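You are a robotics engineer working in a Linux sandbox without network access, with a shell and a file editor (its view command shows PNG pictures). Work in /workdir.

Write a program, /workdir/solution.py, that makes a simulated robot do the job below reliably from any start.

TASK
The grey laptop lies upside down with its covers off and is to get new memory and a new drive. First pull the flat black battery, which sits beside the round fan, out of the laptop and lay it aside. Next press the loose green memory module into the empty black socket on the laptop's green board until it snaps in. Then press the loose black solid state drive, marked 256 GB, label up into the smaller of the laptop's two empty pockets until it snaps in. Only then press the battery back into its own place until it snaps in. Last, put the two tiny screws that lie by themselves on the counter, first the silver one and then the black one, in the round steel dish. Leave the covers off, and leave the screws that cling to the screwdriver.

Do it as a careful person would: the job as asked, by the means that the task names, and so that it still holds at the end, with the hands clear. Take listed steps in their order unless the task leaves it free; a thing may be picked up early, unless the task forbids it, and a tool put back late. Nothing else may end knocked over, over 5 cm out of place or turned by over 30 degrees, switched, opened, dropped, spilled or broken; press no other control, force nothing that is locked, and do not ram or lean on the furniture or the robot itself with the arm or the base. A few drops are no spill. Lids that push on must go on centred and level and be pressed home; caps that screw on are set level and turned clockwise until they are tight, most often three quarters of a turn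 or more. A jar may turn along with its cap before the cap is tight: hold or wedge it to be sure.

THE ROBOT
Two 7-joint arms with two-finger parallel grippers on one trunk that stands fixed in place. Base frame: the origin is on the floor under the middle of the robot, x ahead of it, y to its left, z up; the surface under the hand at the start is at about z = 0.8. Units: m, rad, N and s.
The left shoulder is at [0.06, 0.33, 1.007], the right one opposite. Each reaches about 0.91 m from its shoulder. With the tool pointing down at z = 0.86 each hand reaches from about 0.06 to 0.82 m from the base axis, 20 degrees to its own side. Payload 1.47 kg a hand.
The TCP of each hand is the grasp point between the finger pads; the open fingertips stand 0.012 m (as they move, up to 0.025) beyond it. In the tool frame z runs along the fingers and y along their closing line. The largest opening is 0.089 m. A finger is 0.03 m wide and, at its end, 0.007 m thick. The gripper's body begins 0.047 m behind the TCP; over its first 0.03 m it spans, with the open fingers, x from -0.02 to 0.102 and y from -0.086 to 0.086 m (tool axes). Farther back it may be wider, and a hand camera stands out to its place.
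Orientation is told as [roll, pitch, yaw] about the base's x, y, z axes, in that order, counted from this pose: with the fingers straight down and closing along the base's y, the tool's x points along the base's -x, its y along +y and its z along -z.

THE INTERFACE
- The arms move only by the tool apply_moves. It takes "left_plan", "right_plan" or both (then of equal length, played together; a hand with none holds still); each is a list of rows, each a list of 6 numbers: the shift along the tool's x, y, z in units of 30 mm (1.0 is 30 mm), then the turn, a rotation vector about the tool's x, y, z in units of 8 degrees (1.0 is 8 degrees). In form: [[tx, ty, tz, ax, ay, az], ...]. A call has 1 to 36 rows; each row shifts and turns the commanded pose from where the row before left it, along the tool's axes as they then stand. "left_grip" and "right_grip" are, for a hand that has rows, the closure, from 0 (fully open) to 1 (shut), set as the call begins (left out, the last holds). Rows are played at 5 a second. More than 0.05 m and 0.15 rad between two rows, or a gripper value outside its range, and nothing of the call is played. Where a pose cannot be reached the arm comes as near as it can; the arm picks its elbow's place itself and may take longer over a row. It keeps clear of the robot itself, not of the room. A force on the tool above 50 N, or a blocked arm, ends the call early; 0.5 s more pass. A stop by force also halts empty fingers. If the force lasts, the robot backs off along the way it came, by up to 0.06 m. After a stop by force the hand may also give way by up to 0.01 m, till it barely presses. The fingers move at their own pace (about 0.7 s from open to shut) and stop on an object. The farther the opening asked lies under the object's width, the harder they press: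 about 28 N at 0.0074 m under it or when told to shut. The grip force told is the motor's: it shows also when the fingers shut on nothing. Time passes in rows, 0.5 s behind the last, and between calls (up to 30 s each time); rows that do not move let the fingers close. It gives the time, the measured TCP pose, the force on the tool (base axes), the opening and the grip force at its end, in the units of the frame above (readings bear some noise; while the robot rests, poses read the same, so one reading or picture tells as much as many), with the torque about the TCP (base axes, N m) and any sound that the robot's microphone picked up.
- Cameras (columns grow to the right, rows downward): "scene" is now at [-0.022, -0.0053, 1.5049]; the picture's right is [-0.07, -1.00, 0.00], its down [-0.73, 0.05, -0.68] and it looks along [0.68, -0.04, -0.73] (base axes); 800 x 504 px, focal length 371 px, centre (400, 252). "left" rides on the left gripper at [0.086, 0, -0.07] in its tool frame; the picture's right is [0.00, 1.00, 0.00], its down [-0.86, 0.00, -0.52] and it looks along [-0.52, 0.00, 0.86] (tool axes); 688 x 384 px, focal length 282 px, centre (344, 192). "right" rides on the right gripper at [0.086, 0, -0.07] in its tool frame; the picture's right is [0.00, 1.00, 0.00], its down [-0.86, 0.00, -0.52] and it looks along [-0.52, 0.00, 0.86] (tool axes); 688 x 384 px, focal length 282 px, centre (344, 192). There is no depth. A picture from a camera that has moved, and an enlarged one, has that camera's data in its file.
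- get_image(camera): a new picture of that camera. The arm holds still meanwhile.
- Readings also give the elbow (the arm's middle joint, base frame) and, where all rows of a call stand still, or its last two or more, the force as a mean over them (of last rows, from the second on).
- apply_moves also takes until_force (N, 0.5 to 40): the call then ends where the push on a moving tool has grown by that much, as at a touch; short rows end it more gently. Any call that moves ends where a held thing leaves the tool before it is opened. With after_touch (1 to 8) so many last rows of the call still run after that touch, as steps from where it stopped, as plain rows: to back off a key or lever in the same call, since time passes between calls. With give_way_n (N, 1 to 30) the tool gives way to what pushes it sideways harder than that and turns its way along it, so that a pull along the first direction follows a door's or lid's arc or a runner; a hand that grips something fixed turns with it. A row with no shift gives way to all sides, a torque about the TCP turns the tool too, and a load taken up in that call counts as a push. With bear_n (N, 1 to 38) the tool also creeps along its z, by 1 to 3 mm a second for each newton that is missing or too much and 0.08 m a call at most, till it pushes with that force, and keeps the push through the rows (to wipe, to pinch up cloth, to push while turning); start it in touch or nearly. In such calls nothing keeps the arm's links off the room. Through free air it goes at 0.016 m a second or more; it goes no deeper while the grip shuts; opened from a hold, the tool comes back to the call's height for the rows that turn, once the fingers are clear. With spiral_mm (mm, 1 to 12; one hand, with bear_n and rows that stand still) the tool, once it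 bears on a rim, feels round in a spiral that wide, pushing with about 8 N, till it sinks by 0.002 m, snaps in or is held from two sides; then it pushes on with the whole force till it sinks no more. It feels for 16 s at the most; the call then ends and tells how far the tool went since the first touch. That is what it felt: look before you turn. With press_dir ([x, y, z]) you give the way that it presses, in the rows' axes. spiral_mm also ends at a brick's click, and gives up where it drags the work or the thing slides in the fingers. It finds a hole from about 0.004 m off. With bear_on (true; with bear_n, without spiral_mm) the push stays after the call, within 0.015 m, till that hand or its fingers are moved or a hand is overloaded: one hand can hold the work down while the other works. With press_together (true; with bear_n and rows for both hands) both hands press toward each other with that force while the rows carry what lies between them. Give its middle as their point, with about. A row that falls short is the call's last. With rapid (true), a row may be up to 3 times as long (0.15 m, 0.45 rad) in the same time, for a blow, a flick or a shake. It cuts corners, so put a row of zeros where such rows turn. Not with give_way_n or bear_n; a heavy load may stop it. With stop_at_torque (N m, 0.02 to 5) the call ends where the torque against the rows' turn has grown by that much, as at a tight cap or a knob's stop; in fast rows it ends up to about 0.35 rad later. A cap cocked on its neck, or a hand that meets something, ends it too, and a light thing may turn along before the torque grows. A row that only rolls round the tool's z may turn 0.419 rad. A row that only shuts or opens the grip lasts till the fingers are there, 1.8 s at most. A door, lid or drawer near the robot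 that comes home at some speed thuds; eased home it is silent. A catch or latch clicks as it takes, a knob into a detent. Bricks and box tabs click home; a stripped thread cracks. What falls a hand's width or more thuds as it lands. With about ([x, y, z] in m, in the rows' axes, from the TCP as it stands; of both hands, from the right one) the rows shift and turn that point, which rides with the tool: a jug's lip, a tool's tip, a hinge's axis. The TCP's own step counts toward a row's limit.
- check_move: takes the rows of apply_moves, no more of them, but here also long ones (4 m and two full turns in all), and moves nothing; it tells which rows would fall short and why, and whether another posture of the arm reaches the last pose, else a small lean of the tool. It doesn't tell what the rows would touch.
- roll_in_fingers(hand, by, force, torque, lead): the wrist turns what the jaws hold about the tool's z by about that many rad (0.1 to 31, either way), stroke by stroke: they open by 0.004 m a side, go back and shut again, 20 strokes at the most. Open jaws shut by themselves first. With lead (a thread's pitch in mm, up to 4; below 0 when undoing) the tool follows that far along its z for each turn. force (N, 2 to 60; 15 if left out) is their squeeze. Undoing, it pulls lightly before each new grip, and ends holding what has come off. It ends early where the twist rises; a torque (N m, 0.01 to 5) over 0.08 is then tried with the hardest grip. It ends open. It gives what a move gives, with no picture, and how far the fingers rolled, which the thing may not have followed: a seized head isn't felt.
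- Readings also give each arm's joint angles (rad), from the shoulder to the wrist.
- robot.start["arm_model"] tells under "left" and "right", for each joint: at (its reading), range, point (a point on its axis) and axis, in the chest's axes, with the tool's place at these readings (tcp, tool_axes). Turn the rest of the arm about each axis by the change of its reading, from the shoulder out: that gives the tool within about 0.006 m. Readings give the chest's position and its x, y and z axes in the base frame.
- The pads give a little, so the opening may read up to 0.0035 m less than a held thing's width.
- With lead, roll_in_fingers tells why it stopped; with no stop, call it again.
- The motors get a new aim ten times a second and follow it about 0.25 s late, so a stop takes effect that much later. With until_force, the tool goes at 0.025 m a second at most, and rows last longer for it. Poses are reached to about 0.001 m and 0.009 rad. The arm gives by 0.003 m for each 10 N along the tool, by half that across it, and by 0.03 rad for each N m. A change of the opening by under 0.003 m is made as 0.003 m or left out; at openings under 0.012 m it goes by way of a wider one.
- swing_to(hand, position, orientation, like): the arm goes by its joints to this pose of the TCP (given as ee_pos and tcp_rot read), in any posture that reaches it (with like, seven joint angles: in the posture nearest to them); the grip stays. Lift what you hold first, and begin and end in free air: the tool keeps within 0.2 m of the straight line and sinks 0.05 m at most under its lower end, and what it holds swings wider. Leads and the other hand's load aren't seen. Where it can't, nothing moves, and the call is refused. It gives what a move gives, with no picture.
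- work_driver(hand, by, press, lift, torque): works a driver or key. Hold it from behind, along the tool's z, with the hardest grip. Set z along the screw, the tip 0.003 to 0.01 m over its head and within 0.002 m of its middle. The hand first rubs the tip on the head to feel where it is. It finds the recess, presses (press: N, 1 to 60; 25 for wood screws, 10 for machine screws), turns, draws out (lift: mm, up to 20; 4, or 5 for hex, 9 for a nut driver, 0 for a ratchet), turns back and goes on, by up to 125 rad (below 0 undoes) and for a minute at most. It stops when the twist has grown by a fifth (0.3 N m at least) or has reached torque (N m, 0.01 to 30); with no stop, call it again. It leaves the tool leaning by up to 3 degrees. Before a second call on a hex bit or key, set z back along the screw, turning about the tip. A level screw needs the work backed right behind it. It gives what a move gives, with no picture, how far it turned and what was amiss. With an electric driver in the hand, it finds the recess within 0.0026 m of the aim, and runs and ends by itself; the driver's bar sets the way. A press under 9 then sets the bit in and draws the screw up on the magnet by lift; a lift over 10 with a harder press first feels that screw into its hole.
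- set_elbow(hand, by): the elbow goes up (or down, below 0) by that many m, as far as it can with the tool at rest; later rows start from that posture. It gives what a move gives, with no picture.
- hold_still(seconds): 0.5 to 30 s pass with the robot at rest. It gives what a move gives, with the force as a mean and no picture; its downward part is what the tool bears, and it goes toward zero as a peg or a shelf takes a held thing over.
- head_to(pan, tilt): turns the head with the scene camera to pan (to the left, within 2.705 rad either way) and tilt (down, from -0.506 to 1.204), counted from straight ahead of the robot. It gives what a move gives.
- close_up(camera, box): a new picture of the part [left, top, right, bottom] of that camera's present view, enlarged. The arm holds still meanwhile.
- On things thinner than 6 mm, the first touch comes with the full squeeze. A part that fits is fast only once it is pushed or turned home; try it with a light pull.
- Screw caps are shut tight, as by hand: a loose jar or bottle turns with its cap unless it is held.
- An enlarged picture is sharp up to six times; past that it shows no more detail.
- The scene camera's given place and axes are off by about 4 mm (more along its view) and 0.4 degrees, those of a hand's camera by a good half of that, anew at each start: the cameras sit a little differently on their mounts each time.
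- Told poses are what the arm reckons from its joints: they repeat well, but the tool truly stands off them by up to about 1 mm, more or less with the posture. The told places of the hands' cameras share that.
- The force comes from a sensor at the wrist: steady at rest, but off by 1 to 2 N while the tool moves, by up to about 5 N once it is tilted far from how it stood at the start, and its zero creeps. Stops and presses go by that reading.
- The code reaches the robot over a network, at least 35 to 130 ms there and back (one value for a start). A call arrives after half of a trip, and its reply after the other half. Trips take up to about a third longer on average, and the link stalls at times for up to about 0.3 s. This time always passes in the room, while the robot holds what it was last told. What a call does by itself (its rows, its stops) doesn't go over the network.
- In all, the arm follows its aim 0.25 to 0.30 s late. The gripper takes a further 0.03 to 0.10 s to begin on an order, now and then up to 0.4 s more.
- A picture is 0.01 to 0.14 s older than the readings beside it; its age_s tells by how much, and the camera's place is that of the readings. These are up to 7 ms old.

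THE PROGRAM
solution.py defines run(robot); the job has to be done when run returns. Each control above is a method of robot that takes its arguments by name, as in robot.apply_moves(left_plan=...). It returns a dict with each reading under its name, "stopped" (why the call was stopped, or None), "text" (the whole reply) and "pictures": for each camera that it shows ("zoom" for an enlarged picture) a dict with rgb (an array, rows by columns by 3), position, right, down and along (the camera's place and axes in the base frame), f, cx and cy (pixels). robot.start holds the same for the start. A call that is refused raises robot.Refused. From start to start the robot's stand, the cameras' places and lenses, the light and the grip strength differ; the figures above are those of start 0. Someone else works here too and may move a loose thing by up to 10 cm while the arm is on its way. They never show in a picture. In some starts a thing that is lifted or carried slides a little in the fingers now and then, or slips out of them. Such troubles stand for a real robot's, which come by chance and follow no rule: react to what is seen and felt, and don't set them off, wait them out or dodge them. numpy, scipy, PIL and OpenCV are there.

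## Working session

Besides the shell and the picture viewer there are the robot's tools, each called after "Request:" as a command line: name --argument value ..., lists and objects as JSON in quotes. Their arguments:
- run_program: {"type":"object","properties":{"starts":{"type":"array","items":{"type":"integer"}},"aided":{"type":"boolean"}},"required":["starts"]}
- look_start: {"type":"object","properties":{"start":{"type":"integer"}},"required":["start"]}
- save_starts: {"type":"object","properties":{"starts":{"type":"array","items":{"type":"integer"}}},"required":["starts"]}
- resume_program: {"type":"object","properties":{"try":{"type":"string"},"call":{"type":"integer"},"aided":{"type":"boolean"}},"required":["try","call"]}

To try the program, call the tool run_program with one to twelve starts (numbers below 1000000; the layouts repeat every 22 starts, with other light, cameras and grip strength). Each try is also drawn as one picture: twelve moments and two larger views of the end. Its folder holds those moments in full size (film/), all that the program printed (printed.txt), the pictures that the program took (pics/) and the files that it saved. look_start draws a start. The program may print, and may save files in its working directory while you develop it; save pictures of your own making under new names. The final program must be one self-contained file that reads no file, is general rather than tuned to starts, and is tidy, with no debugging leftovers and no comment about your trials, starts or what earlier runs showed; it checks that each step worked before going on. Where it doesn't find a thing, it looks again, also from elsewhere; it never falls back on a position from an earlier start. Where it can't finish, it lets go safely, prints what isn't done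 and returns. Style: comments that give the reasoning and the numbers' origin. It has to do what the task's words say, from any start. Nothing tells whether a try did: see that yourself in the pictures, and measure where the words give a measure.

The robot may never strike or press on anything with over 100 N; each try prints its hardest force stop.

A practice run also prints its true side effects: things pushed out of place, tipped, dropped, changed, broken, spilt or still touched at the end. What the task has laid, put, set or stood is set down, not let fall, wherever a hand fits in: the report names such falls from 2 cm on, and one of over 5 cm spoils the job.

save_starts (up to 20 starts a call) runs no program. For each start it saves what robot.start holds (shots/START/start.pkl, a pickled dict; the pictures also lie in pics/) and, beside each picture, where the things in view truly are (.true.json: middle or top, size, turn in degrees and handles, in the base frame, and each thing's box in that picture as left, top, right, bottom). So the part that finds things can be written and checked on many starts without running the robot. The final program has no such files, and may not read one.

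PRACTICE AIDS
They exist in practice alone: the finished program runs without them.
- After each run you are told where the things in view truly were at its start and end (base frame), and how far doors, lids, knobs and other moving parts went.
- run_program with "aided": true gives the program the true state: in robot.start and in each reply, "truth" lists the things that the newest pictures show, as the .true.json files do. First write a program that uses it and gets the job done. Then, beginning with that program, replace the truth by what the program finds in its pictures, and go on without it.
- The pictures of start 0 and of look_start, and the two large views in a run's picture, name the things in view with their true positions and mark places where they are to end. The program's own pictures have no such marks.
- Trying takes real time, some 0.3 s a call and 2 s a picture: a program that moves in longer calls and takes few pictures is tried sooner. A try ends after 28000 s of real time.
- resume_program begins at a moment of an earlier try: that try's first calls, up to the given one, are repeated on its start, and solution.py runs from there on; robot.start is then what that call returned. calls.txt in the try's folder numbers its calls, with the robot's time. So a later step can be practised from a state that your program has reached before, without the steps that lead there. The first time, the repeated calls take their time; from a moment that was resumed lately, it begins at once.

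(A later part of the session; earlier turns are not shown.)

```bash
cd /workdir && cat src/4_robot.py src/5_bench.py
```

```text
# ------------------------------------------------------------------ the robot

FULLY_OPEN = 88.7 * MM


def finger_reach(opening):
    """How far the fingertips stand beyond the TCP; they swing on an arc (measured, in mm)."""
    return MM * np.interp(opening / MM, [0, 13, 27, 40, 53, 62, 71, 80, 88.7],
                          [24.6, 25.4, 25.3, 24.3, 22.6, 20.8, 18.4, 15.9, 12.1])


class Link:
    """The robot's controls, its latest readings and all that it has heard."""

    def __init__(self, robot):
        self.robot, self.readings, self.heard = robot, dict(robot.start), ""

    def call(self, control, **arguments):
        try:
            reply = getattr(self.robot, control)(**arguments)
        except self.robot.Refused as refusal:
            raise Trouble(f"{control} was refused: {refusal}") from refusal
        self.readings.update(reply)
        self.heard += str(reply.get("heard") or "")
        return reply


class Arm:
    """One arm with its gripper and camera.

    A hand pose is the TCP's position with the told roll, pitch and yaw, so its z points up
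    the fingers, its y along their closing line, and the camera sits on its -x side.
    """

    TO_TOOL = np.array([-1, 1, -1])
    # The fingers fill the picture from 0.125 rad under its axis on. The middle of the free
    # part above them looks 0.28 rad ahead of the fingers' direction.
    FINGER_LINE, GAZE = 0.125, 0.28

    def __init__(self, link, name, side):
        self.link, self.name, self.side = link, name, side
        self.shoulder = np.array([0.06, 0.33 * side, 1.007])
        self.lens = link.robot.start["pictures"][name]
        self.camera = inv(self.pose) @ View(self.lens).told
        self.mount = np.eye(4)

    def reading(self, name):
        return np.array(self.link.readings[f"{self.name}_{name}"], float)

    @property
    def pose(self):
        return pose(self.reading("ee_pos"), self.reading("tcp_rot"))

    @property
    def opening(self):
        return float(self.reading("grip_width"))

    @property
    def force(self):
        return self.reading("wrist_force")

    @property
    def tips(self):
        return apply(self.pose, -finger_reach(self.opening) * UP)

    def bearing(self, point):
        return np.arctan2(point[1] - self.shoulder[1], point[0] - self.shoulder[0])

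    def twist(self, hand):
        """The last joint's angle: it is mid-range with the camera 3 rad round from the shoulder."""
        return wrapped(yaw_of(hand) - self.bearing(position_of(hand)) - 3.0 * self.side)

    def stretch(self, hand):
        """How much of its 0.635 m the arm needs to the wrist, 0.247 m up and 0.076 m in from the TCP."""
        wrist = apply(hand, 0.247 * UP) - self.shoulder
        outward = wrist - hand[:3, 2] * (wrist @ hand[:3, 2])
        return norm(wrist - 0.076 * outward / norm(outward)) / 0.635

    def underside(self, hand):
        """The lowest point of the gripper's body, which a tilt brings down; sizes as told."""
        corners = [(x, y, 0.047) for x, half in [(0.02, 0.086), (-0.102, 0.04)] for y in (-half, half)]
        return apply(hand, corners)[:, 2].min()

    def reaches(self, hand):
        return self.stretch(hand) < 0.985 and abs(self.twist(hand)) < 2.8

    def strain(self, hand):
        return self.stretch(hand) + 0.05 * abs(self.twist(hand))

    def leaning_to(self, tips):
        """The most upright hand pose that brings the fingertips to a point, or None."""
        hands = (pose(tips, (0, lean, self.bearing(tips) + np.pi)) @ pose(finger_reach(0) * UP)
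                 for lean in np.arange(0, 0.75, 0.05))
        return next((hand for hand in hands if self.reaches(raised(hand, 0.04))), None)

    def play(self, poses, opening=None, touch=None):
        """Plays the steps between the poses; tells whether a touch of that many N ended them."""
        steps = [inv(before) @ after for before, after in zip(poses, poses[1:])]
        rows = [np.r_[position_of(step) * self.TO_TOOL / 0.03,
                      Rotation.from_matrix(step[:3, :3]).as_rotvec(degrees=True) * self.TO_TOOL / 8
                      ].tolist() for step in steps]
        options = {} if touch is None else {"until_force": touch}
        if opening is not None:
            options[f"{self.name}_grip"] = float(np.clip(1 - opening / FULLY_OPEN, 0, 1))
        for first in range(0, len(rows), 36):
            options[f"{self.name}_plan"] = rows[first:first + 36]
            stop = self.link.call("apply_moves", **options)["stopped"]
            if stop and "as much as was asked" in stop:
                return True
            if stop:
                raise Trouble(stop)
        return False

    def glide(self, target, pace=0.04, opening=None, touch=None):
        """Goes straight to a pose, so many m a row, turning the way that the wrist can."""
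        start, end = position_of(self.pose), position_of(target)
        angles = angles_of(self.pose)
        joint = self.side * self.reading("joint angles")[6]
        turn = angles_of(target) - angles
        if abs(wrapped(turn[2])) < 0.3 and norm(end - start) < 0.1:
            turn[2] = wrapped(turn[2])
        else:
            turn[2] = (self.twist(target) - joint - wrapped(self.twist(self.pose) - joint)
                       + self.bearing(end) - self.bearing(start))
        # A row may turn by 0.15 rad at most.
        rows = int(max(norm(end - start) / pace, norm(turn) / 0.13)) + 1
        return self.play([pose(start + share * (end - start), angles + share * turn)
                          for share in np.linspace(0, 1, rows + 1)], opening, touch)

    def move(self, target, pace=0.04, opening=None, within=4 * MM):
        """Glides until the hand is there; the joints stick by about 1 mm, which repeats make up."""
        for _ in range(4):
            self.glide(target, pace, opening)
            if norm(position_of(self.pose) - position_of(target)) < within:
                break

    def shift(self, by, pace=0.02, opening=None, touch=None):
        """Shifts the commanded pose, which under load is not the measured one."""
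        return self.glide(pose(by) @ self.pose, pace, opening, touch)

    def grip(self, opening):
        self.play([self.pose] * 4, opening)
        return self.opening

    def travel(self, target, height, pace=0.04, opening=None):
        """Goes up, across with the TCP no lower than that height, and down."""
        if self.pose[2, 3] < height - 3 * MM:
            self.shift((height - self.pose[2, 3]) * UP, pace)
        self.move(raised(target, max(height - target[2, 3], 0)), pace, opening)
        if target[2, 3] < height:
            self.move(target, pace)

    def viewpoint(self, point, distance, yaw, lean=0.0):
        """The hand pose from which the camera gazes down at a point, leaning by that angle."""
        hand = pose(angles=(0, self.GAZE + lean, yaw))
        gaze = np.array([np.sin(self.GAZE), 0, -np.cos(self.GAZE)])
        hand[:3, 3] = point - apply(hand, position_of(self.camera) + distance * gaze)
        return hand

    def picture(self, point, span, with_fingers=False):
        """A view so enlarged that this span around the point fills its height."""
        full = np.array(self.lens["rgb"].shape[1::-1])
        seen = apply(inv(self.pose @ self.camera @ self.mount), point)
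        half = full / 2 * np.clip(span * self.lens["f"] / seen[2] / full[1], 1 / 6, 0.9)
        middle = [self.lens["cx"], self.lens["cy"]] + self.lens["f"] * seen[:2] / seen[2]
        middle = np.clip(middle, half, full - half)
        box = [int(edge) for edge in (*(middle - half), *(middle + half))]
        reply = self.link.call("close_up", camera=self.name, box=box)
        return View(reply["pictures"]["zoom"], self.mount, np.inf if with_fingers else self.FINGER_LINE)


# ------------------------------------------------------------------ looking

class Bench:
    """Finds the things on the counter and keeps track of where they are."""

    def __init__(self, robot):
        self.link = Link(robot)
        self.arms = [Arm(self.link, "right", -1), Arm(self.link, "left", 1)]
        self.counter = 0.8      # as told, until it is measured
        self.laptop, self.dish = the_laptop(), the_dish()
        self.battery, self.module, self.drive = the_battery(), the_module(), the_drive()
        self.holder = None      # the arm that holds something
        self.steadier = None    # the arm that holds the laptop down
        self.chart = None       # the grid of the counter and its corner map

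    def other(self, arm):
        return self.arms[1 - self.arms.index(arm)]

    def nearer(self, point):
        return min(self.arms, key=lambda arm: apart(arm.shoulder, point))

    def at_level(self, point, level):
        return np.array([point[0], point[1], self.counter + level])

    def off_case(self, points):
        """How far points lie outside the laptop's outline; below 0 inside."""
        inside = apply(inv(self.laptop.place), points)[..., :2] - CASE_MIDDLE
        return (abs(inside) - CASE_SIZE / 2).max(-1)

    def room(self, points):
        """How far points lie from the laptop and the dish."""
        return np.minimum(self.off_case(points), apart(points, position_of(self.dish.place)) - DISH_RADIUS)

    def travel(self, arm, hand, opening=None):
        # At this height the fingertips pass 20 mm over the dish, the tallest thing.
        arm.travel(hand, self.counter + DISH_TOP + 0.045, opening=opening)

    def park(self, arm):
        """Takes a hand out to its side, clear of the work and of the head's view."""
        rest = pose((0.3, 0.55 * arm.side, self.counter + 0.2), (0, 0, np.pi))
        if norm(position_of(arm.pose) - position_of(rest)) > 0.02:
            self.travel(arm, rest)

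    def go(self, arm, hand, opening=None):
        if self.other(arm) is not self.steadier:
            self.park(self.other(arm))
        self.travel(arm, hand, opening)

    def look(self, point, distance, span, yaw=None, lean=0.0, aside=0.0, arm=None):
        """A hand's view of a point from above; it leans more where the arm falls short."""
        arm = arm or self.holder or self.nearer(point)
        outward = arm.bearing(point) + np.pi
        # Half a turn shows the same; with the camera outward the arm reaches farthest.
        yaws = [outward] if yaw is None else [outward + wrapped(2 * (yaw - outward)) / 2, outward]
        for more in (0, 0.2, 0.4, 0.6):
            for heading in yaws:
                hand = arm.viewpoint(point, distance, heading, lean + more) @ pose((0, aside, 0))
                if arm.reaches(hand):
                    self.go(arm, hand)
                    return arm.picture(point, span)
        raise Trouble("a place to look at is out of reach")

    def look_around(self, point, distance, span):
        """Four views of a point, from above and from three sides about 0.4 rad off."""
        return [self.look(point, distance, span, lean=lean, aside=aside * distance)
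                for lean, aside in [(0.25, -0.4), (0.25, 0.4), (-0.35, 0), (0, 0)]]

    def sweep(self, middle, size, distance=0.32):
        """Views all over an area, half a picture apart, so that each spot is in about four."""
        spacing = np.array([0.31, 0.5]) * distance
        xs, ys = (middle[i] + np.linspace(-0.5, 0.5, round(size[i] / spacing[i]) + 1) * size[i]
                  for i in (0, 1))
        for row, y in enumerate(ys):
            for x in xs[::-1] if row % 2 else xs:
                point = self.at_level((x, y), 0)
                if x > 0.2 and apart(self.nearer(point).shoulder, point) < 0.85:
                    yield self.look(point, distance, 0.72 * distance, yaw=0)

    def work_area(self):
        """Middle and size of the counter's part beside and behind the laptop that the hands reach."""
        middle = (0.45, 0) if self.laptop.place is None else apply(self.laptop.place, (*CASE_MIDDLE, 0))
        return self.at_level((middle[0] + 0.09, middle[1]), 0), np.array([0.4, 1.12])

    def wide_views(self, thing):
        """Ever wider looks: over where a thing was, from the head, then all over by hand."""
        if thing.place is not None:
            yield self.look(position_of(thing.place), 0.36, 0.4)
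        if self.holder is None:
            for arm in self.arms:
                self.park(arm)
        for pan in (0, -0.55, 0.55):
            # Enlarged twice and tilted so, the picture runs from 0.25 to 1.05 m ahead.
            self.link.call("head_to", pan=pan, tilt=0.92)
            rows, columns = self.link.robot.start["pictures"]["scene"]["rgb"].shape[:2]
            box = [columns // 4, rows // 4, 3 * columns // 4, 3 * rows // 4]
            yield View(self.link.call("close_up", camera="scene", box=box)["pictures"]["zoom"])
        if self.holder is None:
            yield from self.sweep(*self.work_area(), distance=0.4)

    def sight(self, thing, view, guess, size=0.04, turn=0.26, **options):
        """The thing's pose if the view shows it near the guess, else None."""
        start = thing.face.search(view, guess, size, turn) if size else guess
        place, score = thing.face.fit(view, start, **options)
        if score < thing.enough or abs(place[2, 3] - guess[2, 3]) > 0.05 or tilt_of(place) > 1:
            return None
        # A tilt under 1.5 degrees is within the error of a single view.
        return levelled(place) if tilt_of(place) < 0.026 else place

    def guesses(self, thing):
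        if thing.place is not None:
            yield levelled(thing.place)
        for view in self.wide_views(thing):
            # This area holds all that either hand can reach ahead of the robot.
            guess = thing.face.search(view, pose(self.at_level((0.55, 0), thing.level)), np.array([0.7, 1.5]))
            if thing.face.fit(view, guess, may_tilt=False)[1] > 0.85 * thing.enough:
                yield guess

    def find(self, thing):
        """Finds a thing, wherever it has got to, and measures it from right above."""
        options = {"turn": np.pi, "may_tilt": thing is not self.laptop}
        distance = 0.27 if thing is self.dish else 0.2
        for guess in self.guesses(thing):
            if apart(self.nearer(position_of(guess)).shoulder, position_of(guess)) > 0.9:
                continue
            for _ in range(3):
                view = self.look(position_of(guess), distance, thing.span, yaw_of(guess))
                place = self.sight(thing, view, guess, size=0.07, **options)
                if place is None:
                    break
                if apart(position_of(place), position_of(guess)) < 8 * MM:
                    thing.place = place
                    thing.face.learn(view, place)
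                    return
                guess = levelled(place)
        raise Trouble(f"the {thing.name} is nowhere to be seen")

    def calibrate(self, arm):
        """Finds how the camera sits on a hand: from all sides the board must be in one place."""
        board, sightings = self.laptop.place, []
        outward = arm.bearing(position_of(board)) + np.pi
        for distance, turn, lean in [(0.2, 0, 0), (0.34, 0, 0), (0.22, 1.5, 0.5), (0.22, 1.5, -0.4),
                                     (0.22, 0, -0.4), (0.22, -1.5, -0.4), (0.22, -1.5, 0.5)]:
            view = self.look(position_of(board), distance, self.laptop.span, outward + turn, lean, arm=arm)
            place = self.sight(self.laptop, view, board, turn=0)
            if place is None:
                raise Trouble("the laptop's board is not where it was")
            sightings.append((view.told, inv(view.camera) @ place))
        marks = np.array([(x, y, 0) for x in (-0.045, 0.045) for y in (-0.06, 0.06)])
        usual_error = np.array([3, 3, 6, 4, 4, 4]) * MM     # of a mount, in m and rad

        def unpack(values):
            return pose(values[:3], values[3:6]), board @ pose(values[6:9], (0, 0, values[9]))

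        def misfit(values):
            """In units of 0.5 mm, by which the arm's own reckoning is off."""
            mount, place = unpack(values)
            errors = [values[:6] / usual_error]
            for told, relative in sightings:
                seen, due = apply(relative, marks), apply(inv(told @ mount) @ place, marks)
                errors.append((seen - due * seen[:, 2:] / due[:, 2:])[:, :2].ravel() / (0.5 * MM))
            return np.concatenate(errors)

        result = least_squares(misfit, np.zeros(10), x_scale=MM)
        if np.std(result.fun) > 2:
            raise Trouble("the views of the board disagree")
        arm.mount, self.laptop.place = unpack(result.x)
        self.counter = self.laptop.place[2, 3] - BOARD_LEVEL

    def chart_area(self, middle, size, distance=0.32):
        grid = Grid(pose(self.at_level(middle, SCREW_MIDDLE)), size + 0.06, distance / 400)
        return grid, corner_map(list(self.sweep(middle, size, distance)), grid)

    def survey(self):
        self.find(self.laptop)
        for arm in self.arms:
            self.calibrate(arm)
        self.find(self.dish)
        self.chart = self.chart_area(*self.work_area())

    def free_place(self, part, arm):
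        """The clear place on the counter that is nearest to a part's seat."""
        grid, corners = self.chart
        points, seat = grid.points(), self.laptop.place @ part.seat
        # Grain stays under 5 on the map and a screw reaches 10; what is unseen counts as taken.
        taken = np.where(self.room(points) < 0, 5, np.nan_to_num(np.maximum(corners - 5, 0), nan=5))
        # 45 mm stay free at its sides, for the fingers, and 30 mm at its ends.
        rows, columns = np.int32((part.size[:2] + (0.09, 0.06)) / grid.step)
        # One screw in that area weighs as much as half a metre more to go.
        cost = 50 * cv2.blur(np.float32(taken), (columns, rows)) + apart(points, position_of(seat))
        # Glass does not show, but level with the laptop's far half there is surely counter.
        depth = points[..., 0] - apply(self.laptop.place, (*CASE_MIDDLE, 0))[0]
        cost[(depth < 0.02) | (depth > CASE_SIZE[0] / 2) | (apart(points, arm.shoulder) > 0.62)] = np.inf
        return pose(self.at_level(grid.point(peak(-cost)), part.size[2]), (0, 0, yaw_of(seat)))

    @staticmethod
    def specks(grid, corners, allowed, most):
        """The spots of a corner map that stand out most from all within 8 to 16 mm of them."""
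        corners = np.float32(np.nan_to_num(corners) * allowed)
        scores = corners / (cv2.dilate(corners, ring(8 * MM, 16 * MM, grid.step)) + 0.5)
        points = grid.points()
        for _ in range(most):
            if scores.max() < 1.4:
                return
            point = points[peak(scores)]
            scores[apart(points, point) < 12 * MM] = 0
            yield point

    def screw_at(self, point):
        """The screw that lies by itself on the counter at a point, or None."""
        point = self.at_level(point, SCREW_MIDDLE)
        found = lone_speck(self.look_around(point, 0.19, 0.075), point)
        return found and Screw(*found)

    def loose_screws(self, chart, known):
        """The screws that a chart shows, other than the known ones, each checked from close by."""
        grid, corners = chart
        for point in self.specks(grid, corners, self.room(grid.points()) > 6 * MM, most=8):
            if all(apart(point, screw.point) > 10 * MM for screw in known):
                screw = self.screw_at(point)
                if screw:
                    yield screw

    def screws_in_dish(self):
        """Where screws lie on the floor of the dish."""
        self.find(self.dish)
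        middle = self.at_level(position_of(self.dish.place), DISH_FLOOR + 2 * MM)
        views, grid = self.look_around(middle, 0.25, 0.15), Grid(pose(middle), 0.13, 0.5 * MM)
        on_floor = norm(grid.offsets(), axis=0) < DISH_FLOOR_RADIUS
        # In the very middle the streaks of its sheen meet, which looks like a speck.
        return [point for point in self.specks(grid, corner_map(views, grid), on_floor, most=5)
                if apart(point, middle) > 5 * MM and lone_speck(views, point)]
```

```bash
cd /workdir && cat dev/hook.py dev/tails/pinch2.py dev/pics.py dev/build.sh dev/tails/inject.py
```

```text
# ---- dev harness
import builtins as _b, pickle as _pk, json as _json, time as _time
np.set_printoptions(precision=1,suppress=True,linewidth=200)
def log(*a):
    with open('log.txt','a') as f: _b.print(*a,file=f)
def fmt(T): return f"{position_of(T)*1000} {np.degrees(angles_of(T))}"
_call=Link.call
def _spy(self,control,**k):
    r=_call(self,control,**k);self.n=getattr(self,'n',0)+1
    if control=='apply_moves':
        for h in('left','right'):
            if h+'_plan' in k:
                log(f"  #{self.n} {h[0]} n{len(k[h+'_plan'])} t{r['clock']}",np.array(r[h+'_ee_pos'])*1000,np.degrees(r[h+'_tcp_rot']),'F',r[h+'_wrist_force'],'w %.1f'%(r[h+'_grip_width']*1000),'q7',r[h+'_joint angles'][6],'E',np.array(r[h+'_elbow'])*1000,'U' if 'until_force' in k else '',(r['stopped'] or '')[28:80],r.get('heard') or '')
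    else: log(f"  #{self.n} {control} {k} {r.get('heard') or ''}")
    return r
Link.call=_spy
_fit=Face.fit
def _fitspy(self,view,place,*a,**k):
    p,s=_fit(self,view,place,*a,**k);log(f"    fit {self.size[0]*1000:.0f} {fmt(p)} {s:.2f}");return p,s
Face.fit=_fitspy
def keep(name,obj):
    def plain(o):
        if isinstance(o,View): return dict(o.__dict__)
        if isinstance(o,(list,tuple)): return [plain(x) for x in o]
        return o
    _pk.dump(plain(obj),open(name+'.pkl','wb'))
def _wrap(cls,name,show=None):
    f=getattr(cls,name)
    def g(self,*a,**k):
        log(f"> {name}",*[getattr(x,'name',None) or '' for x in a],f"@{getattr(self.link,'n',0)}")
        try: r=f(self,*a,**k)
        except Trouble as t:
            log(f"! {name} TROUBLE {t}");raise
        if show: log(f"< {name}",show(self,r,*a))
        return r
    setattr(cls,name,g)
for _n in 'survey take_battery_out fit_in tell_screws_apart clear_away take carry steady_laptop press_home pinch set_in_dish recover finish set_down'.split(): _wrap(Job,_n)
_wrap(Job,'find',lambda s,r,t:t.name+' '+fmt(t.place))
_wrap(Job,'calibrate',lambda s,r,a:fmt(a.mount)+' board '+fmt(s.laptop.place))
_wrap(Job,'glance',lambda s,r,a,p,g:p.name+' inhand '+fmt(inv(a.pose)@p.place)+' seat '+fmt(inv(s.seat_of(p))@p.place))
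_wrap(Job,'lies_on_seat',lambda s,r,p:f"{p.name} {r} snapped={s.snapped()} "+fmt(inv(s.seat_of(p))@p.place))
_wrap(Job,'screw_at',lambda s,r,p:f"{p*1000} -> {r and (r.point*1000,round(float(r.brightness)))}")
_wrap(Job,'screws_in_dish',lambda s,r:f"{[p*1000 for p in r]}")
_rfit=Rim.fit
def _rspy(self,*a,**k):
    p,s=_rfit(self,*a,**k);log(f"    rim {fmt(p)} {s:.2f}");return p,s
Rim.fit=_rspy
_call2=Link.call
def _truthspy(self,control,**k):
    r=_call2(self,control,**k)
    if control=='close_up' and r.get('truth'):
        seen=self.__dict__.setdefault('seen',[])
        for t in r['truth']:
            n=t.get('name','')
            if any(w in n for w in('laptop screw','drive','module','battery','dish')) and 'driver' not in n:
                p=np.array(t.get('centre') or t.get('top') or [0,0,0])
                if not any(m==n and norm(q-p)<0.003 for m,q in seen):
                    seen.append((n,p));log('T',n,p*1000,{a:b for a,b in t.items() if 'turn' in a or 'tilt' in a or 'lying' in a})
    return r
Link.call=_truthspy

def screws(reply): return [t for t in reply['truth'] if t['name']=='laptop screw']
def tipshot(arm,near,zoom=12):
    full=np.array(arm.lens["rgb"].shape[1::-1]);seen=apply(inv(arm.pose@arm.camera),arm.tips)
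    m=np.array([arm.lens["cx"],arm.lens["cy"]])+arm.lens["f"]*seen[:2]/seen[2];h=full/zoom
    r=arm.link.call("close_up",camera=arm.name,box=[int(e) for e in(*(m-h),*(m+h))])
    s=[t for t in screws(r) if apart(t['centre'],near)<0.15]
    return s[0] if s else None
def st(t): return 'None' if t is None else f"z{t['centre'][2]*1000:.0f} tilt{t['tilt']}"
def guarded(f):
    try: f();return ''
    except Trouble as t:
        t=str(t); return 'STOP'+t.split('limit at ')[1].split(' ')[0] if 'limit' in t else 'LEFT'
def run(robot):
    job=Job(robot);rng=np.random.default_rng(int(np.asarray(robot.start['pictures']['scene']['rgb'],np.int64).sum()))
    lap=[t for t in robot.start['truth'] if t['name']=='laptop'][0]['centre']
    off=np.array(lap)-(0.454,0.027,0.816);off[2]=0
    # black, impaled
    arm=job.arms[0];p=np.array([.570,-.240,.802])+off
    job.go(arm,pose(p+.06*UP,(0,0,np.pi+.087)),.019)
    for k in range(5):
        side=rng.choice([0,1,2,3])*rng.choice([-1,1]);lift=rng.choice([0.8,1.8]);tgt=rng.choice([0,3])
        hand=pose(p+finger_reach(.019)*UP,(0,0,np.pi+.087))@pose((0,side*MM,0))
        e0=guarded(lambda:job.lower(arm,hand,.003 if k else .01,.004))
        arm.shift(lift*MM*UP);y=apply(inv(arm.pose),p)[1]*1000
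        e1=guarded(lambda:arm.grip(tgt*MM));w=arm.opening;F=arm.force;z=arm.tips[2]
        e2=guarded(lambda:arm.grip(.019));t=tipshot(arm,p)
        log(f"R A k{k} y{y:+.1f} z{z*1000:.1f} tgt{tgt} w{w*1000:.1f} F{F} {e0},{e1},{e2} -> {st(t)}")
        if t is None or t['tilt']>30: break
        p[:2]=t['centre'][:2]
    # lying screws
    for arm,p in [(job.arms[1],np.array([.431,.228,.8])+off)]:
        home=p+(0.13,0.04,0)
        hand=pose(p+finger_reach(.017)*UP,(0,0,np.pi/2+.087))
        job.go(arm,raised(hand,.035),.017);job.lower(arm,hand,.01,.004);arm.shift(.0008*UP);arm.grip(0)
        holding=True
        for k in range(10):
            if holding:
                guarded(lambda:arm.shift(.012*UP))
                guarded(lambda:arm.move(pose(home+.012*UP,(0,0.6 if k==0 else 0,np.pi))@pose(.025*UP),pace=.02));arm.grip(.019)
            arm.move(pose(arm.tips+.06*UP,(0,0,np.pi)),opening=.019)
            t=tipshot(arm,p,3)
            if t is None: log('R lost');break
            q=np.array([*t['centre'][:2],.8]);rel=rng.choice([0,45,90]);lift=rng.choice([-2.5,-1,0]);tgt=rng.choice([0,1.5])
            yaw=np.radians(t['yaw']+rel);yaw=np.pi+wrapped(2*yaw)/2
            hand=pose(q+finger_reach(.019)*UP,(0,0,yaw))
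            arm.move(raised(hand,.035))
            e0=guarded(lambda:job.lower(arm,hand,.006,.004));z0=arm.tips[2]
            tipshot(arm,p)
            if z0>.802: log('R blocked');break
            if lift: arm.shift(lift*MM*UP)
            e1=guarded(lambda:arm.grip(tgt*MM));w=arm.opening;F=arm.force;z=arm.tips[2]
            e2=guarded(lambda:arm.shift(.008*UP,pace=.004));w2=arm.opening;holding=w2>1.9*MM
            log(f"R B tilt{t['tilt']} rel{rel} lift{lift} tgt{tgt} dz{(z-z0)*1000:+.1f} w{w*1000:.1f}>{w2*1000:.1f} Fz{F[2]} {e0},{e1},{e2} {'OK' if holding else 'miss'}")
import json,glob,os,re,sys,numpy as np
sys.path.insert(0,'/workdir/dev')
from core import *
from PIL import Image
def nums(s): return [float(x) for x in re.findall(r'-?\d+\.?\d*',s)]
class Run:
    """zoom pictures of a run by call number"""
    def __init__(s,d):
        s.d=d='/workdir/runs/'+d;s.L=open(d+'/log.txt').read().split('\n')
        fs=sorted(glob.glob(d+'/pics/*zoom.json'),key=lambda f:int(os.path.basename(f).split('_')[0]))
        calls=[(int(m[1]),m[2]) for l in s.L for m in [re.match(r"  #(\d+) close_up \{'camera': '(\w+)'",l)] if m]
        assert len(calls)==len(fs),(len(calls),len(fs))
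        s.file={c:(f,cam) for (c,cam),f in zip(calls,fs)};s.calls=[c for c,_ in calls]
        s.mount={}
        for l in s.L:
            if l.startswith('> calibrate'): a=l.split()[2]
            if l.startswith('< calibrate'): v=nums(l);s.mount[a]=pose(np.array(v[:3])*MM,np.radians(v[3:6]))
    def view(s,c,fingers=False):
        f,cam=s.file[c];j=json.load(open(f));j['rgb']=np.array(Image.open(f[:-5]+'.png').convert('RGB'))
        return View(j,s.mount.get(cam,np.eye(4)),np.inf if fingers or cam=='scene' else 0.125)
    def after(s,c,n,**k): return [s.view(x,**k) for x in s.calls if x>c and s.calls.index(x)<s.calls.index(min(y for y in s.calls if y>c))+n]
def sheet(ims,cols,path,scale=1):
    ims=[np.uint8(np.clip(np.dstack([i]*3) if i.ndim==2 else i,0,255)) for i in ims]
    h=max(i.shape[0] for i in ims)+2;w=max(i.shape[1] for i in ims)+2
    S=np.zeros((h*-(-len(ims)//cols),w*cols,3),np.uint8)
    for k,i in enumerate(ims): S[k//cols*h:k//cols*h+i.shape[0],k%cols*w:k%cols*w+i.shape[1]]=i
    Image.fromarray(cv2.resize(S,None,fx=scale,fy=scale,interpolation=cv2.INTER_AREA)).save(path)
#!/bin/bash
cd /workdir; cat src/[0-9]_*.py > dev/core.py; cat dev/core.py "$@" > solution.py; python3 -m py_compile solution.py && wc -l solution.py

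# ---- injected drops (practice only)
_run=run
DROPS={'battery':1,'memory module':1,'drive':2,'battery2':1,'screw':1}
def run(robot):
    global RNG,LEFT
    RNG=np.random.default_rng(int(np.asarray(robot.start['pictures']['scene']['rgb'],np.int64).sum()))
    LEFT=dict(DROPS)
    _run(robot)
def _drop(job,arm):
    w=arm.opening
    arm.grip(w+6*MM); arm.shift(0.02*UP); arm.grip(max(w-8*MM,0))
    raise Trouble('INJECTED')
_carry=Job.carry
def _carry2(self,part,destination):
    seat=self.seat_of(part);inward=apart(position_of(destination),position_of(seat))<0.01
    key=part.name+('2' if part is self.battery and inward else '')
    if LEFT.get(key,0)>0:
        LEFT[key]-=1;arm=self.holder
        other=position_of(arm.pose@self.in_hand) if inward else position_of(destination)
        d=other-position_of(seat);d[2]=0;L=norm(d)
        dist=min(L,np.exp(RNG.uniform(np.log(0.003),np.log(0.03))) if RNG.random()<(0.35 if key!='drive' else 0.0 if LEFT[key] else 1) else RNG.uniform(0.03,0.2 if part is self.battery else 0.17))
        p=position_of(seat)+d/L*dist+[*RNG.normal(0,0.002,2),0]
        where=pose(p,(0,0,yaw_of(seat)+RNG.normal(0,0.06)))
        _carry(self,part,where)
        log('! inject',part.name,fmt(inv(seat)@where))
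        _drop(self,arm)
    return _carry(self,part,destination)
Job.carry=_carry2
_sid=Job.set_in_dish
def _sid2(self,screw):
    n=getattr(screw,'drops',0)
    if n<LEFT.get('screw',0):
        screw.drops=n+1;arm=self.holder
        way=[arm.tips,*self.way_round(arm.tips,position_of(self.dish.place))]
        seg=np.array([apart(a,b) for a,b in zip(way,way[1:])]);s=RNG.uniform(0,seg.sum()-0.03)
        for a,b,l in zip(way,way[1:],seg):
            p=a+(b-a)*min(1,s/l);s-=l
            lev=DISH_TOP+(12 if apart(p,way[-1])<0.12 else 3)*MM
            h=arm.leaning_to(self.at_level(p,lev));arm.travel(h,h[2,3],pace=0.02)
            if s<=0: break
        log('! inject screw',arm.tips*1000,'r',round(apart(arm.tips,way[-1])*1000))
        arm.grip(12*MM);arm.grip(0);raise Trouble('INJECTED')
    return _sid(self,screw)
Job.set_in_dish=_sid2
```

```bash
cd /workdir && grep -h "^R " runs/020_*/log.txt | head -80; ls runs/020_start112/pics | head -30; ls runs/019_start119/pics | head
```

```text
R A k0 y+2.2 z806.1 tgt3 w2.3 F[ 0.3 -0.6  1.3] ,STOP142, -> z804 tilt6
R A k1 y-1.3 z806.5 tgt3 w4.0 F[ 0.   0.3 -0.2] ,, -> z802 tilt80
R B tilt80 rel0 lift-1.0 tgt0.0 dz+3.6 w0.0>0.0 Fz2.0 ,STOP50, miss
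R B tilt80 rel45 lift-1.0 tgt0.0 dz+2.1 w3.6>3.6 Fz5.8 ,, OK
R B tilt80 rel45 lift-2.5 tgt0.0 dz+0.4 w4.3>4.0 Fz4.6 ,, OK
R B tilt80 rel90 lift-1.0 tgt1.5 dz+3.2 w0.0>0.0 Fz6.5 ,, miss
R B tilt81 rel90 lift0.0 tgt0.0 dz+0.4 w4.0>4.0 Fz0.4 ,, OK
R B tilt180 rel90 lift0.0 tgt0.0 dz+0.6 w2.3>2.3 Fz0.5 ,, OK
R B tilt80 rel0 lift-1.0 tgt0.0 dz+3.4 w0.0>0.0 Fz7.8 ,, miss
R B tilt81 rel0 lift-1.0 tgt1.5 dz+2.9 w0.0>0.0 Fz6.9 ,, miss
R B tilt81 rel45 lift-1.0 tgt0.0 dz+0.0 w4.0>4.0 Fz1.8 ,, OK
R B tilt80 rel0 lift-1.0 tgt1.5 dz-0.1 w0.0>0.0 Fz0.8 ,, miss
R A k0 y+1.1 z806.7 tgt0 w0.0 F[ 0.2 -0.3  2.4] ,STOP73, -> z804 tilt15
R A k1 y+1.3 z804.4 tgt3 w4.0 F[-0.1  0.   0.2] ,, -> z806 tilt175
R B tilt80 rel45 lift-2.5 tgt0.0 dz+0.8 w4.0>4.0 Fz5.2 ,, OK
R B tilt180 rel90 lift0.0 tgt1.5 dz+0.6 w2.3>2.3 Fz-0.1 ,, OK
R B tilt80 rel90 lift-1.0 tgt1.5 dz+3.8 w0.0>0.0 Fz3.3 ,STOP50, miss
R B tilt81 rel45 lift-1.0 tgt0.0 dz+0.7 w4.0>4.0 Fz0.5 ,STOP50, OK
R B tilt180 rel90 lift0.0 tgt1.5 dz+0.6 w2.3>2.3 Fz-0.2 ,, OK
R B tilt80 rel90 lift-2.5 tgt0.0 dz+0.4 w4.0>4.0 Fz3.9 ,, OK
R B tilt80 rel90 lift-1.0 tgt1.5 dz-0.0 w4.4>4.4 Fz1.7 ,, OK
R lost
R A k0 y-2.6 z806.0 tgt3 w3.7 F[0.3 0.9 3.1] ,, -> None
R lost
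R A k0 y+2.3 z803.2 tgt3 w3.6 F[-0.3  0.1  0.3] ,, -> z804 tilt80
R B tilt180 rel90 lift-1.0 tgt0.0 dz+0.4 w2.4>2.4 Fz2.8 ,, OK
R B tilt180 rel90 lift-2.5 tgt0.0 dz+0.3 w2.4>2.4 Fz6.0 ,, OK
R B tilt80 rel45 lift-1.0 tgt1.5 dz+2.9 w0.0>0.0 Fz7.4 ,, miss
R B tilt80 rel0 lift-1.0 tgt0.0 dz-0.1 w7.2>7.2 Fz2.1 ,, OK
R B tilt80 rel90 lift0.0 tgt1.5 dz+0.5 w4.1>4.1 Fz0.4 ,, OK
R lost
R A k0 y+3.1 z803.0 tgt0 w0.0 F[ 0.   0.1 -0.1] ,, -> None
R lost
R A k0 y+3.1 z807.8 tgt3 w4.3 F[-1.1 -0.7  2.3] ,STOP79, -> z803 tilt3
R A k1 y-0.2 z806.8 tgt0 w0.0 F[-0.1  0.1  0.4] ,, -> z803 tilt109
R lost
000_left.json
000_left.png
000_right.json
000_right.png
000_scene.json
000_scene.png
014_zoom.json
014_zoom.png
025_zoom.json
025_zoom.png
045_zoom.json
045_zoom.png
053_zoom.json
053_zoom.png
059_zoom.json
059_zoom.png
067_zoom.json
067_zoom.png
077_zoom.json
077_zoom.png
086_zoom.json
086_zoom.png
095_zoom.json
095_zoom.png
103_zoom.json
103_zoom.png
109_zoom.json
109_zoom.png
117_zoom.json
117_zoom.png
000_left.json
000_left.png
000_right.json
000_right.png
000_scene.json
000_scene.png
010_zoom.json
010_zoom.png
013_zoom.json
013_zoom.png
```

```bash
cd /workdir && cat dev/mont.py; python3 dev/mont.py /tmp/m.png 3 0.7 runs/019_start119/pics/*zoom.png 2>&1 | tail -3; cat runs/020_start112/pics/001_zoom.json
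```

```text
import sys
from PIL import Image
out=sys.argv[1]; cols=int(sys.argv[2]); sc=float(sys.argv[3]); fs=sys.argv[4:]
ims=[Image.open(f).convert('RGB') for f in fs]
ims=[i.resize((int(i.width*sc),int(i.height*sc)),Image.LANCZOS) for i in ims]
w=max(i.width for i in ims);h=max(i.height for i in ims)
W=Image.new('RGB',(w*cols,h*((len(ims)+cols-1)//cols)))
for k,i in enumerate(ims): W.paste(i,((k%cols)*w,(k//cols)*h))
W.save(out)cat: runs/020_start112/pics/001_zoom.json: No such file or directory
```

View /tmp/m.png

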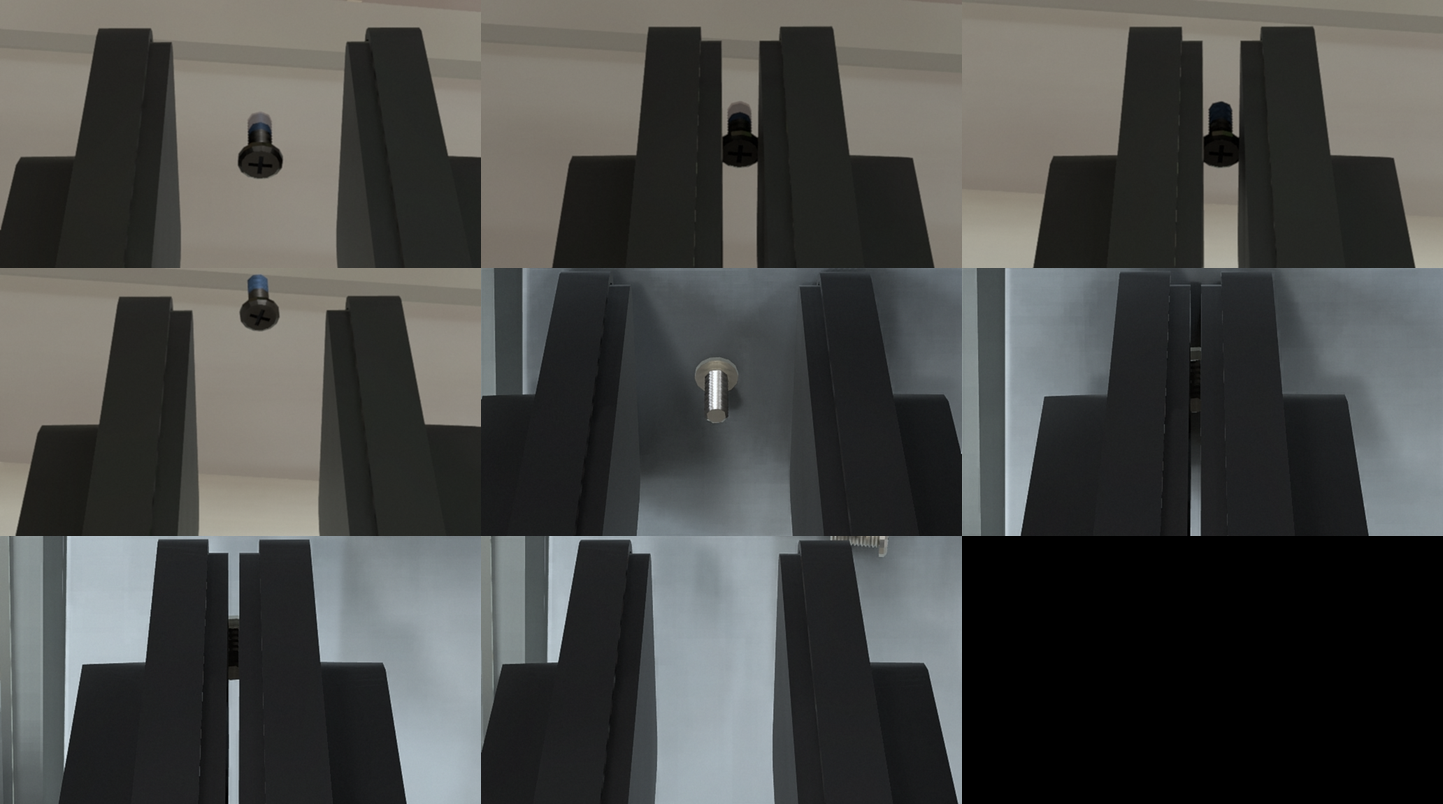

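```bash
cd /workdir && head -40 runs/020_start112/log.txt | cut -c1-170; cat runs/020_start112/pics/014_zoom.json
```

```text
  #1 l n25 t5.8 [ 299.5  550.5 1000.7] [   0.     0.  -179.9] F [-0.2, -0.1, 0.5] w 88.7 q7 -0.442 E [ -73.9  347.  1272. ]   
  #2 r n24 t11.3 [ 620.7 -289.5  888.5] [   0.1    0.1 -175.1] F [-0.2, 0.0, 0.3] w 18.7 q7 -0.19 E [ 213.9 -265.8 1253.1]   
  #3 r n1 t12.2 [ 619.7 -290.3  861.4] [   0.    -0.4 -174.9] F [0.3, -0.1, 0.3] w 18.7 q7 -0.211 E [ 223.  -263.1 1247.1]   
  #4 r n3 t13.5 [ 619.5 -288.   837.8] [  -0.3    0.2 -174.9] F [0.1, -0.1, -0.1] w 18.7 q7 -0.229 E [ 230.1 -260.9 1240.8]   
  #5 r n1 t14.4 [ 619.2 -287.8  837.4] [   0.2    0.1 -174.9] F [-0.1, 0.1, 0.4] w 18.7 q7 -0.222 E [ 230.1 -258.9 1241.2]   
  #6 r n1 t15.3 [ 620.2 -287.8  837.3] [   0.2    0.1 -175.4] F [0.0, -0.2, -0.1] w 18.7 q7 -0.213 E [ 231.  -258.9 1240.1]   
  #7 r n29 t20.7 [ 620.3 -287.9  826.9] [   0.1    0.1 -175.4] F [-0.2, 0.3, 0.8] w 18.7 q7 -0.22 E [ 235.  -258.  1236.8] U d): the force on the tool changed by as much 
  #8 r n1 t21.6 [ 620.3 -287.7  828.4] [   0.2    0.1 -175.4] F [-0.1, 0.6, 0.1] w 18.7 q7 -0.218 E [ 233.7 -258.1 1237.9]   
  #9 r n3 t22.6 [ 620.4 -287.6  830.8] [  -0.1   -0.3 -175.6] F [0.3, -0.6, 1.3] w 2.3 q7 -0.215 E [ 234.1 -259.1 1238.1]  ): the force on the tool passed its limit at 14
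  #10 r n3 t24.9 [ 620.5 -287.6  830.9] [  -0.1   -0.4 -175.3] F [0.0, 0.5, 0.0] w 18.7 q7 -0.222 E [ 234.1 -259.1 1238.1]   
  #11 close_up {'camera': 'right', 'box': [285, 214, 399, 278]} 
T steel parts dish [ 740. -120.  822.] {'tilt': 1}
T laptop screw [ 621. -288.  804.] {'tilt': 6}
T eight gigabyte memory module [ 492. -302.  804.] {'tilt': 0}
T laptop battery [555. -61. 818.] {'tilt': 0}
T solid state drive [540. 290. 803.] {'tilt': 0}
R A k0 y+2.2 z806.1 tgt3 w2.3 F[ 0.3 -0.6  1.3] ,STOP142, -> z804 tilt6
  #12 r n1 t26.0 [ 621.3 -288.7  829. ] [   0.     0.1 -175.3] F [-0.2, -0.2, 0.4] w 18.7 q7 -0.223 E [ 234.2 -259.1 1237.1]   
  #13 r n1 t26.9 [ 620.1 -289.5  830.1] [   0.     0.2 -174.8] F [-0.3, 0.1, -0.3] w 18.7 q7 -0.232 E [ 233.  -260.  1238.9]   
  #14 r n1 t27.9 [ 621.5 -288.7  830.4] [  -0.2   -0.3 -174.8] F [-0.3, 0.0, 0.3] w 18.7 q7 -0.232 E [ 236.  -259.1 1236.8]   
  #15 r n1 t28.8 [ 620.9 -289.8  830.6] [   0.5    0.  -175.4] F [0.1, 0.4, -0.3] w 18.7 q7 -0.215 E [ 234. -258. 1238.]   
  #16 r n15 t30.9 [ 621.4 -289.1  829. ] [   0.5    0.  -175.3] F [-0.2, -0.2, 0.0] w 18.7 q7 -0.215 E [ 234.9 -258.  1236.8] U ): the force on the tool changed by as muc
  #17 r n1 t31.8 [ 621.2 -289.   831.3] [   0.5    0.  -175.3] F [0.0, 0.3, -0.6] w 18.7 q7 -0.215 E [ 234.  -259.1 1238. ]   
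  #18 r n3 t33.3 [ 621.3 -289.   831.3] [   0.5    0.  -175.3] F [0.0, 0.3, -0.2] w 4.0 q7 -0.213 E [ 234.  -259.1 1238. ]   
  #19 r n3 t34.8 [ 621.3 -289.   831.3] [   0.5    0.  -175.3] F [-0.2, 0.3, -0.1] w 18.7 q7 -0.213 E [ 234.  -259.1 1238. ]   
  #20 close_up {'camera': 'right', 'box': [285, 214, 399, 278]} 
T laptop screw [ 604. -297.  802.] {'tilt': 80}
R A k1 y-1.3 z806.5 tgt3 w4.0 F[ 0.   0.3 -0.2] ,, -> z802 tilt80
  #21 r n2 t36.0 [ 620.8 -290.1  887.4] [   0.3   -0.2 -175.3] F [0.0, 0.2, 0.0] w 18.7 q7 -0.178 E [ 216. -268. 1253.]   
  #22 r n11 t39.8 [ 301.7 -549.4 1000. ] [  -0.2    0.2 -180. ] F [0.2, 0.3, 0.1] w 18.7 q7 -0.302 E [ -95.1 -392.1 1253. ]   
  #23 l n12 t43.7 [480.9 178.7 887.8] [-0.1 -0.1 94.9] F [0.3, -0.1, 0.3] w 16.7 q7 -1.143 E [ 116.   307.9 1297.9]   
  #24 l n1 t45.4 [480.8 176.6 860.8] [ 0.1  0.3 94.9] F [0.2, 0.1, 0.3] w 16.7 q7 -1.164 E [ 129.   300.1 1295.1]   
  #25 l n3 t46.7 [481.1 178.3 834.8] [ 0.2 -0.2 94.9] F [0.5, 0.2, 0.4] w 16.7 q7 -1.169 E [ 141.9  291.1 1290.9]   
  #26 l n1 t47.6 [480.6 178.8 835.8] [-0.3 -0.1 95.4] F [0.3, -0.1, 0.3] w 16.7 q7 -1.157 E [ 139.8  291.9 1290.9]   
  #27 l n1 t48.5 [482.  177.3 836. ] [ 0.3  0.3 94.9] F [0.2, 0.0, 0.4] w 16.7 q7 -1.182 E [ 141.9  290.9 1290.9]   
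  #28 l n1 t49.4 [480.5 177.6 834.9] [-0.3 -0.1 94.9] F [0.1, 0.1, 0.0] w 16.7 q7 -1.164 E [ 140.9  291.9 1291. ]   
  #29 l n29 t54.3 [480.6 178.  825.7] [-0.3 -0.1 94.9] F [0.1, 0.3, 0.7] w 16.7 q7 -1.171 E [ 144.9  289.  1289. ] U ): the force on the tool changed by as much as was a 
  #30 l n1 t55.2 [480.8 178.  826.7] [-0.4 -0.1 94.9] F [0.3, 0.0, 0.2] w 16.7 q7 -1.171 E [ 144.9  289.  1289. ]   
  #31 l n3 t56.9 [480.8 178.  826.7] [-0.4 -0.1 94.9] F [-0.1, -0.1, 0.3] w 2.3 q7 -1.171 E [ 144.9  289.  1289. ]   
  #32 l n1 t58.1 [480.8 177.9 839. ] [ 0.  -0.2 94.9] F [0.3, -0.1, 0.6] w 2.3 q7 -1.166 E [ 139.1  293.1 1292.1]   
{"position": [0.706, -0.2812, 0.9], "right": [0.0827, -0.9966, -0.0032], "down": [-0.8492, -0.072, 0.5231], "along": [-0.5215, -0.0406, -0.8522], "f": 1691.6, "cx": 356.0, "cy": -132.0, "age_s": 0.084}
```

```bash
cd /workdir && for s in 112 116 117 119 120 122; do ls runs/020_start$s/pics/*zoom.png | head -2; done > /tmp/fl; python3 dev/mont.py /tmp/m.png 4 0.55 $(cat /tmp/fl); for s in 116 117 119 120 122; do echo == $s; grep -n -B7 "^R A" runs/020_start$s/log.txt | grep -v "^.*T " | cut -c1-175 | head -0;  awk '/ U d\)| U \)/{f=1} f&&n<5{print;n++}' runs/020_start$s/log.txt | cut -c1-190; done
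```

```text
== 116
  #8 r n29 t20.9 [ 570.4 -238.8  827.3] [   0.1   -0.1 -174.9] F [-0.3, 0.1, 1.1] w 18.5 q7 -0.264 E [ 189.9 -209.1 1246.1] U d): the force on the tool changed by as much as was  
  #9 r n1 t21.9 [ 570.  -238.8  829.3] [   0.1   -0.1 -174.9] F [-0.1, -0.1, 0.2] w 18.5 q7 -0.262 E [ 188.9 -210.2 1247.1]   
  #10 r n3 t22.9 [ 571.6 -238.6  831.3] [   0.1    0.  -174.9] F [0.2, -0.3, 2.4] w 0.0 q7 -0.258 E [ 188.9 -210.2 1247.1]  ): the force on the tool passed its limit at 73 N (t 
  #11 r n3 t24.4 [ 571.3 -239.   830.3] [   0.1    0.  -174.9] F [0.0, -0.1, 0.2] w 18.9 q7 -0.26 E [ 188.9 -210.2 1247.1]   
  #12 close_up {'camera': 'right', 'box': [285, 212, 400, 276]} 
== 117
  #8 r n29 t21.2 [ 620.6 -242.3  827.7] [   0.3    0.1 -175.1] F [-0.5, 0.0, 0.7] w 18.7 q7 -0.141 E [ 232.1 -243.  1233.9] U d): the force on the tool changed by as much as was  
  #9 r n1 t22.0 [ 620.4 -242.4  828.3] [   0.3    0.1 -175.1] F [-0.2, -0.1, 0.0] w 18.7 q7 -0.141 E [ 230.9 -242.8 1234.2]   
  #10 r n3 t23.6 [ 621.5 -242.4  830.8] [   0.     0.1 -175.1] F [0.3, 0.9, 3.1] w 3.7 q7 -0.145 E [ 230.8 -244.  1235. ]   
  #11 r n3 t25.0 [ 620.5 -242.4  828.8] [   0.     0.1 -175.1] F [-0.1, -0.2, 0.0] w 19.7 q7 -0.147 E [ 230.8 -244.  1235. ]   
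  #12 close_up {'camera': 'right', 'box': [285, 213, 400, 277]} 
== 119
  #8 r n29 t21.2 [ 570.  -237.6  827.7] [   0.3    0.1 -174.9] F [-0.7, 0.1, 0.9] w 18.7 q7 -0.07 E [ 196.9 -260.  1262.1] U d): the force on the tool changed by as much as was  
  #9 r n1 t22.1 [ 570.  -237.6  827.8] [   0.3    0.1 -174.9] F [-0.6, 0.1, 0.7] w 18.7 q7 -0.07 E [ 196.9 -260.  1262.1]   
  #10 r n3 t24.0 [ 570.1 -237.5  828. ] [   0.3    0.1 -174.9] F [-0.3, 0.1, 0.3] w 3.6 q7 -0.07 E [ 196.9 -260.  1262.1]   
  #11 r n3 t25.5 [ 570.1 -237.6  828. ] [   0.3    0.1 -174.9] F [-0.3, 0.0, 0.4] w 18.7 q7 -0.07 E [ 196.9 -260.  1262.1]   
  #12 close_up {'camera': 'right', 'box': [285, 213, 400, 277]} 
== 120
  #8 r n29 t21.4 [ 619.8 -237.1  827.1] [  -0.2   -0.1 -175. ] F [-0.1, 0.1, 0.5] w 18.9 q7 -0.129 E [ 232.  -246.1 1235. ] U d): the force on the tool changed by as much as was  
  #9 r n1 t22.2 [ 619.7 -237.   828. ] [  -0.2   -0.2 -175. ] F [-0.3, 0.1, -0.3] w 18.9 q7 -0.127 E [ 232.  -246.1 1235. ]   
  #10 r n3 t23.6 [ 619.9 -237.1  827.6] [  -0.2   -0.2 -175. ] F [0.0, 0.1, -0.1] w 0.0 q7 -0.127 E [ 232.  -246.1 1235. ]   
  #11 r n3 t25.1 [ 620.  -236.9  827.7] [  -0.2   -0.2 -175. ] F [0.2, 0.7, 0.0] w 18.9 q7 -0.127 E [ 232.  -246.1 1235. ]   
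  #12 close_up {'camera': 'right', 'box': [286, 213, 400, 277]} 
== 122
  #8 r n29 t20.7 [ 570.2 -236.9  828.4] [   0.     0.1 -175.2] F [0.1, -0.4, 1.2] w 18.9 q7 -0.056 E [ 198.2 -264.  1262. ] U d): the force on the tool changed by as much as was  
  #9 r n1 t21.5 [ 569.9 -236.9  829.2] [   0.     0.  -175.2] F [-0.1, -0.1, 0.2] w 18.9 q7 -0.054 E [ 197.9 -264.9 1263.2]   
  #10 r n3 t22.8 [ 571.  -236.5  832.7] [   0.     0.  -175.2] F [-1.1, -0.7, 2.3] w 4.3 q7 -0.051 E [ 197.  -264.9 1262.8]  ): the force on the tool passed its limit at 79 N (t 
  #11 r n3 t24.2 [ 571.2 -236.4  831.8] [   0.     0.  -175.2] F [0.0, -0.2, 0.1] w 18.9 q7 -0.052 E [ 197.  -264.9 1262.8]   
  #12 close_up {'camera': 'right', 'box': [285, 213, 400, 277]} 
```

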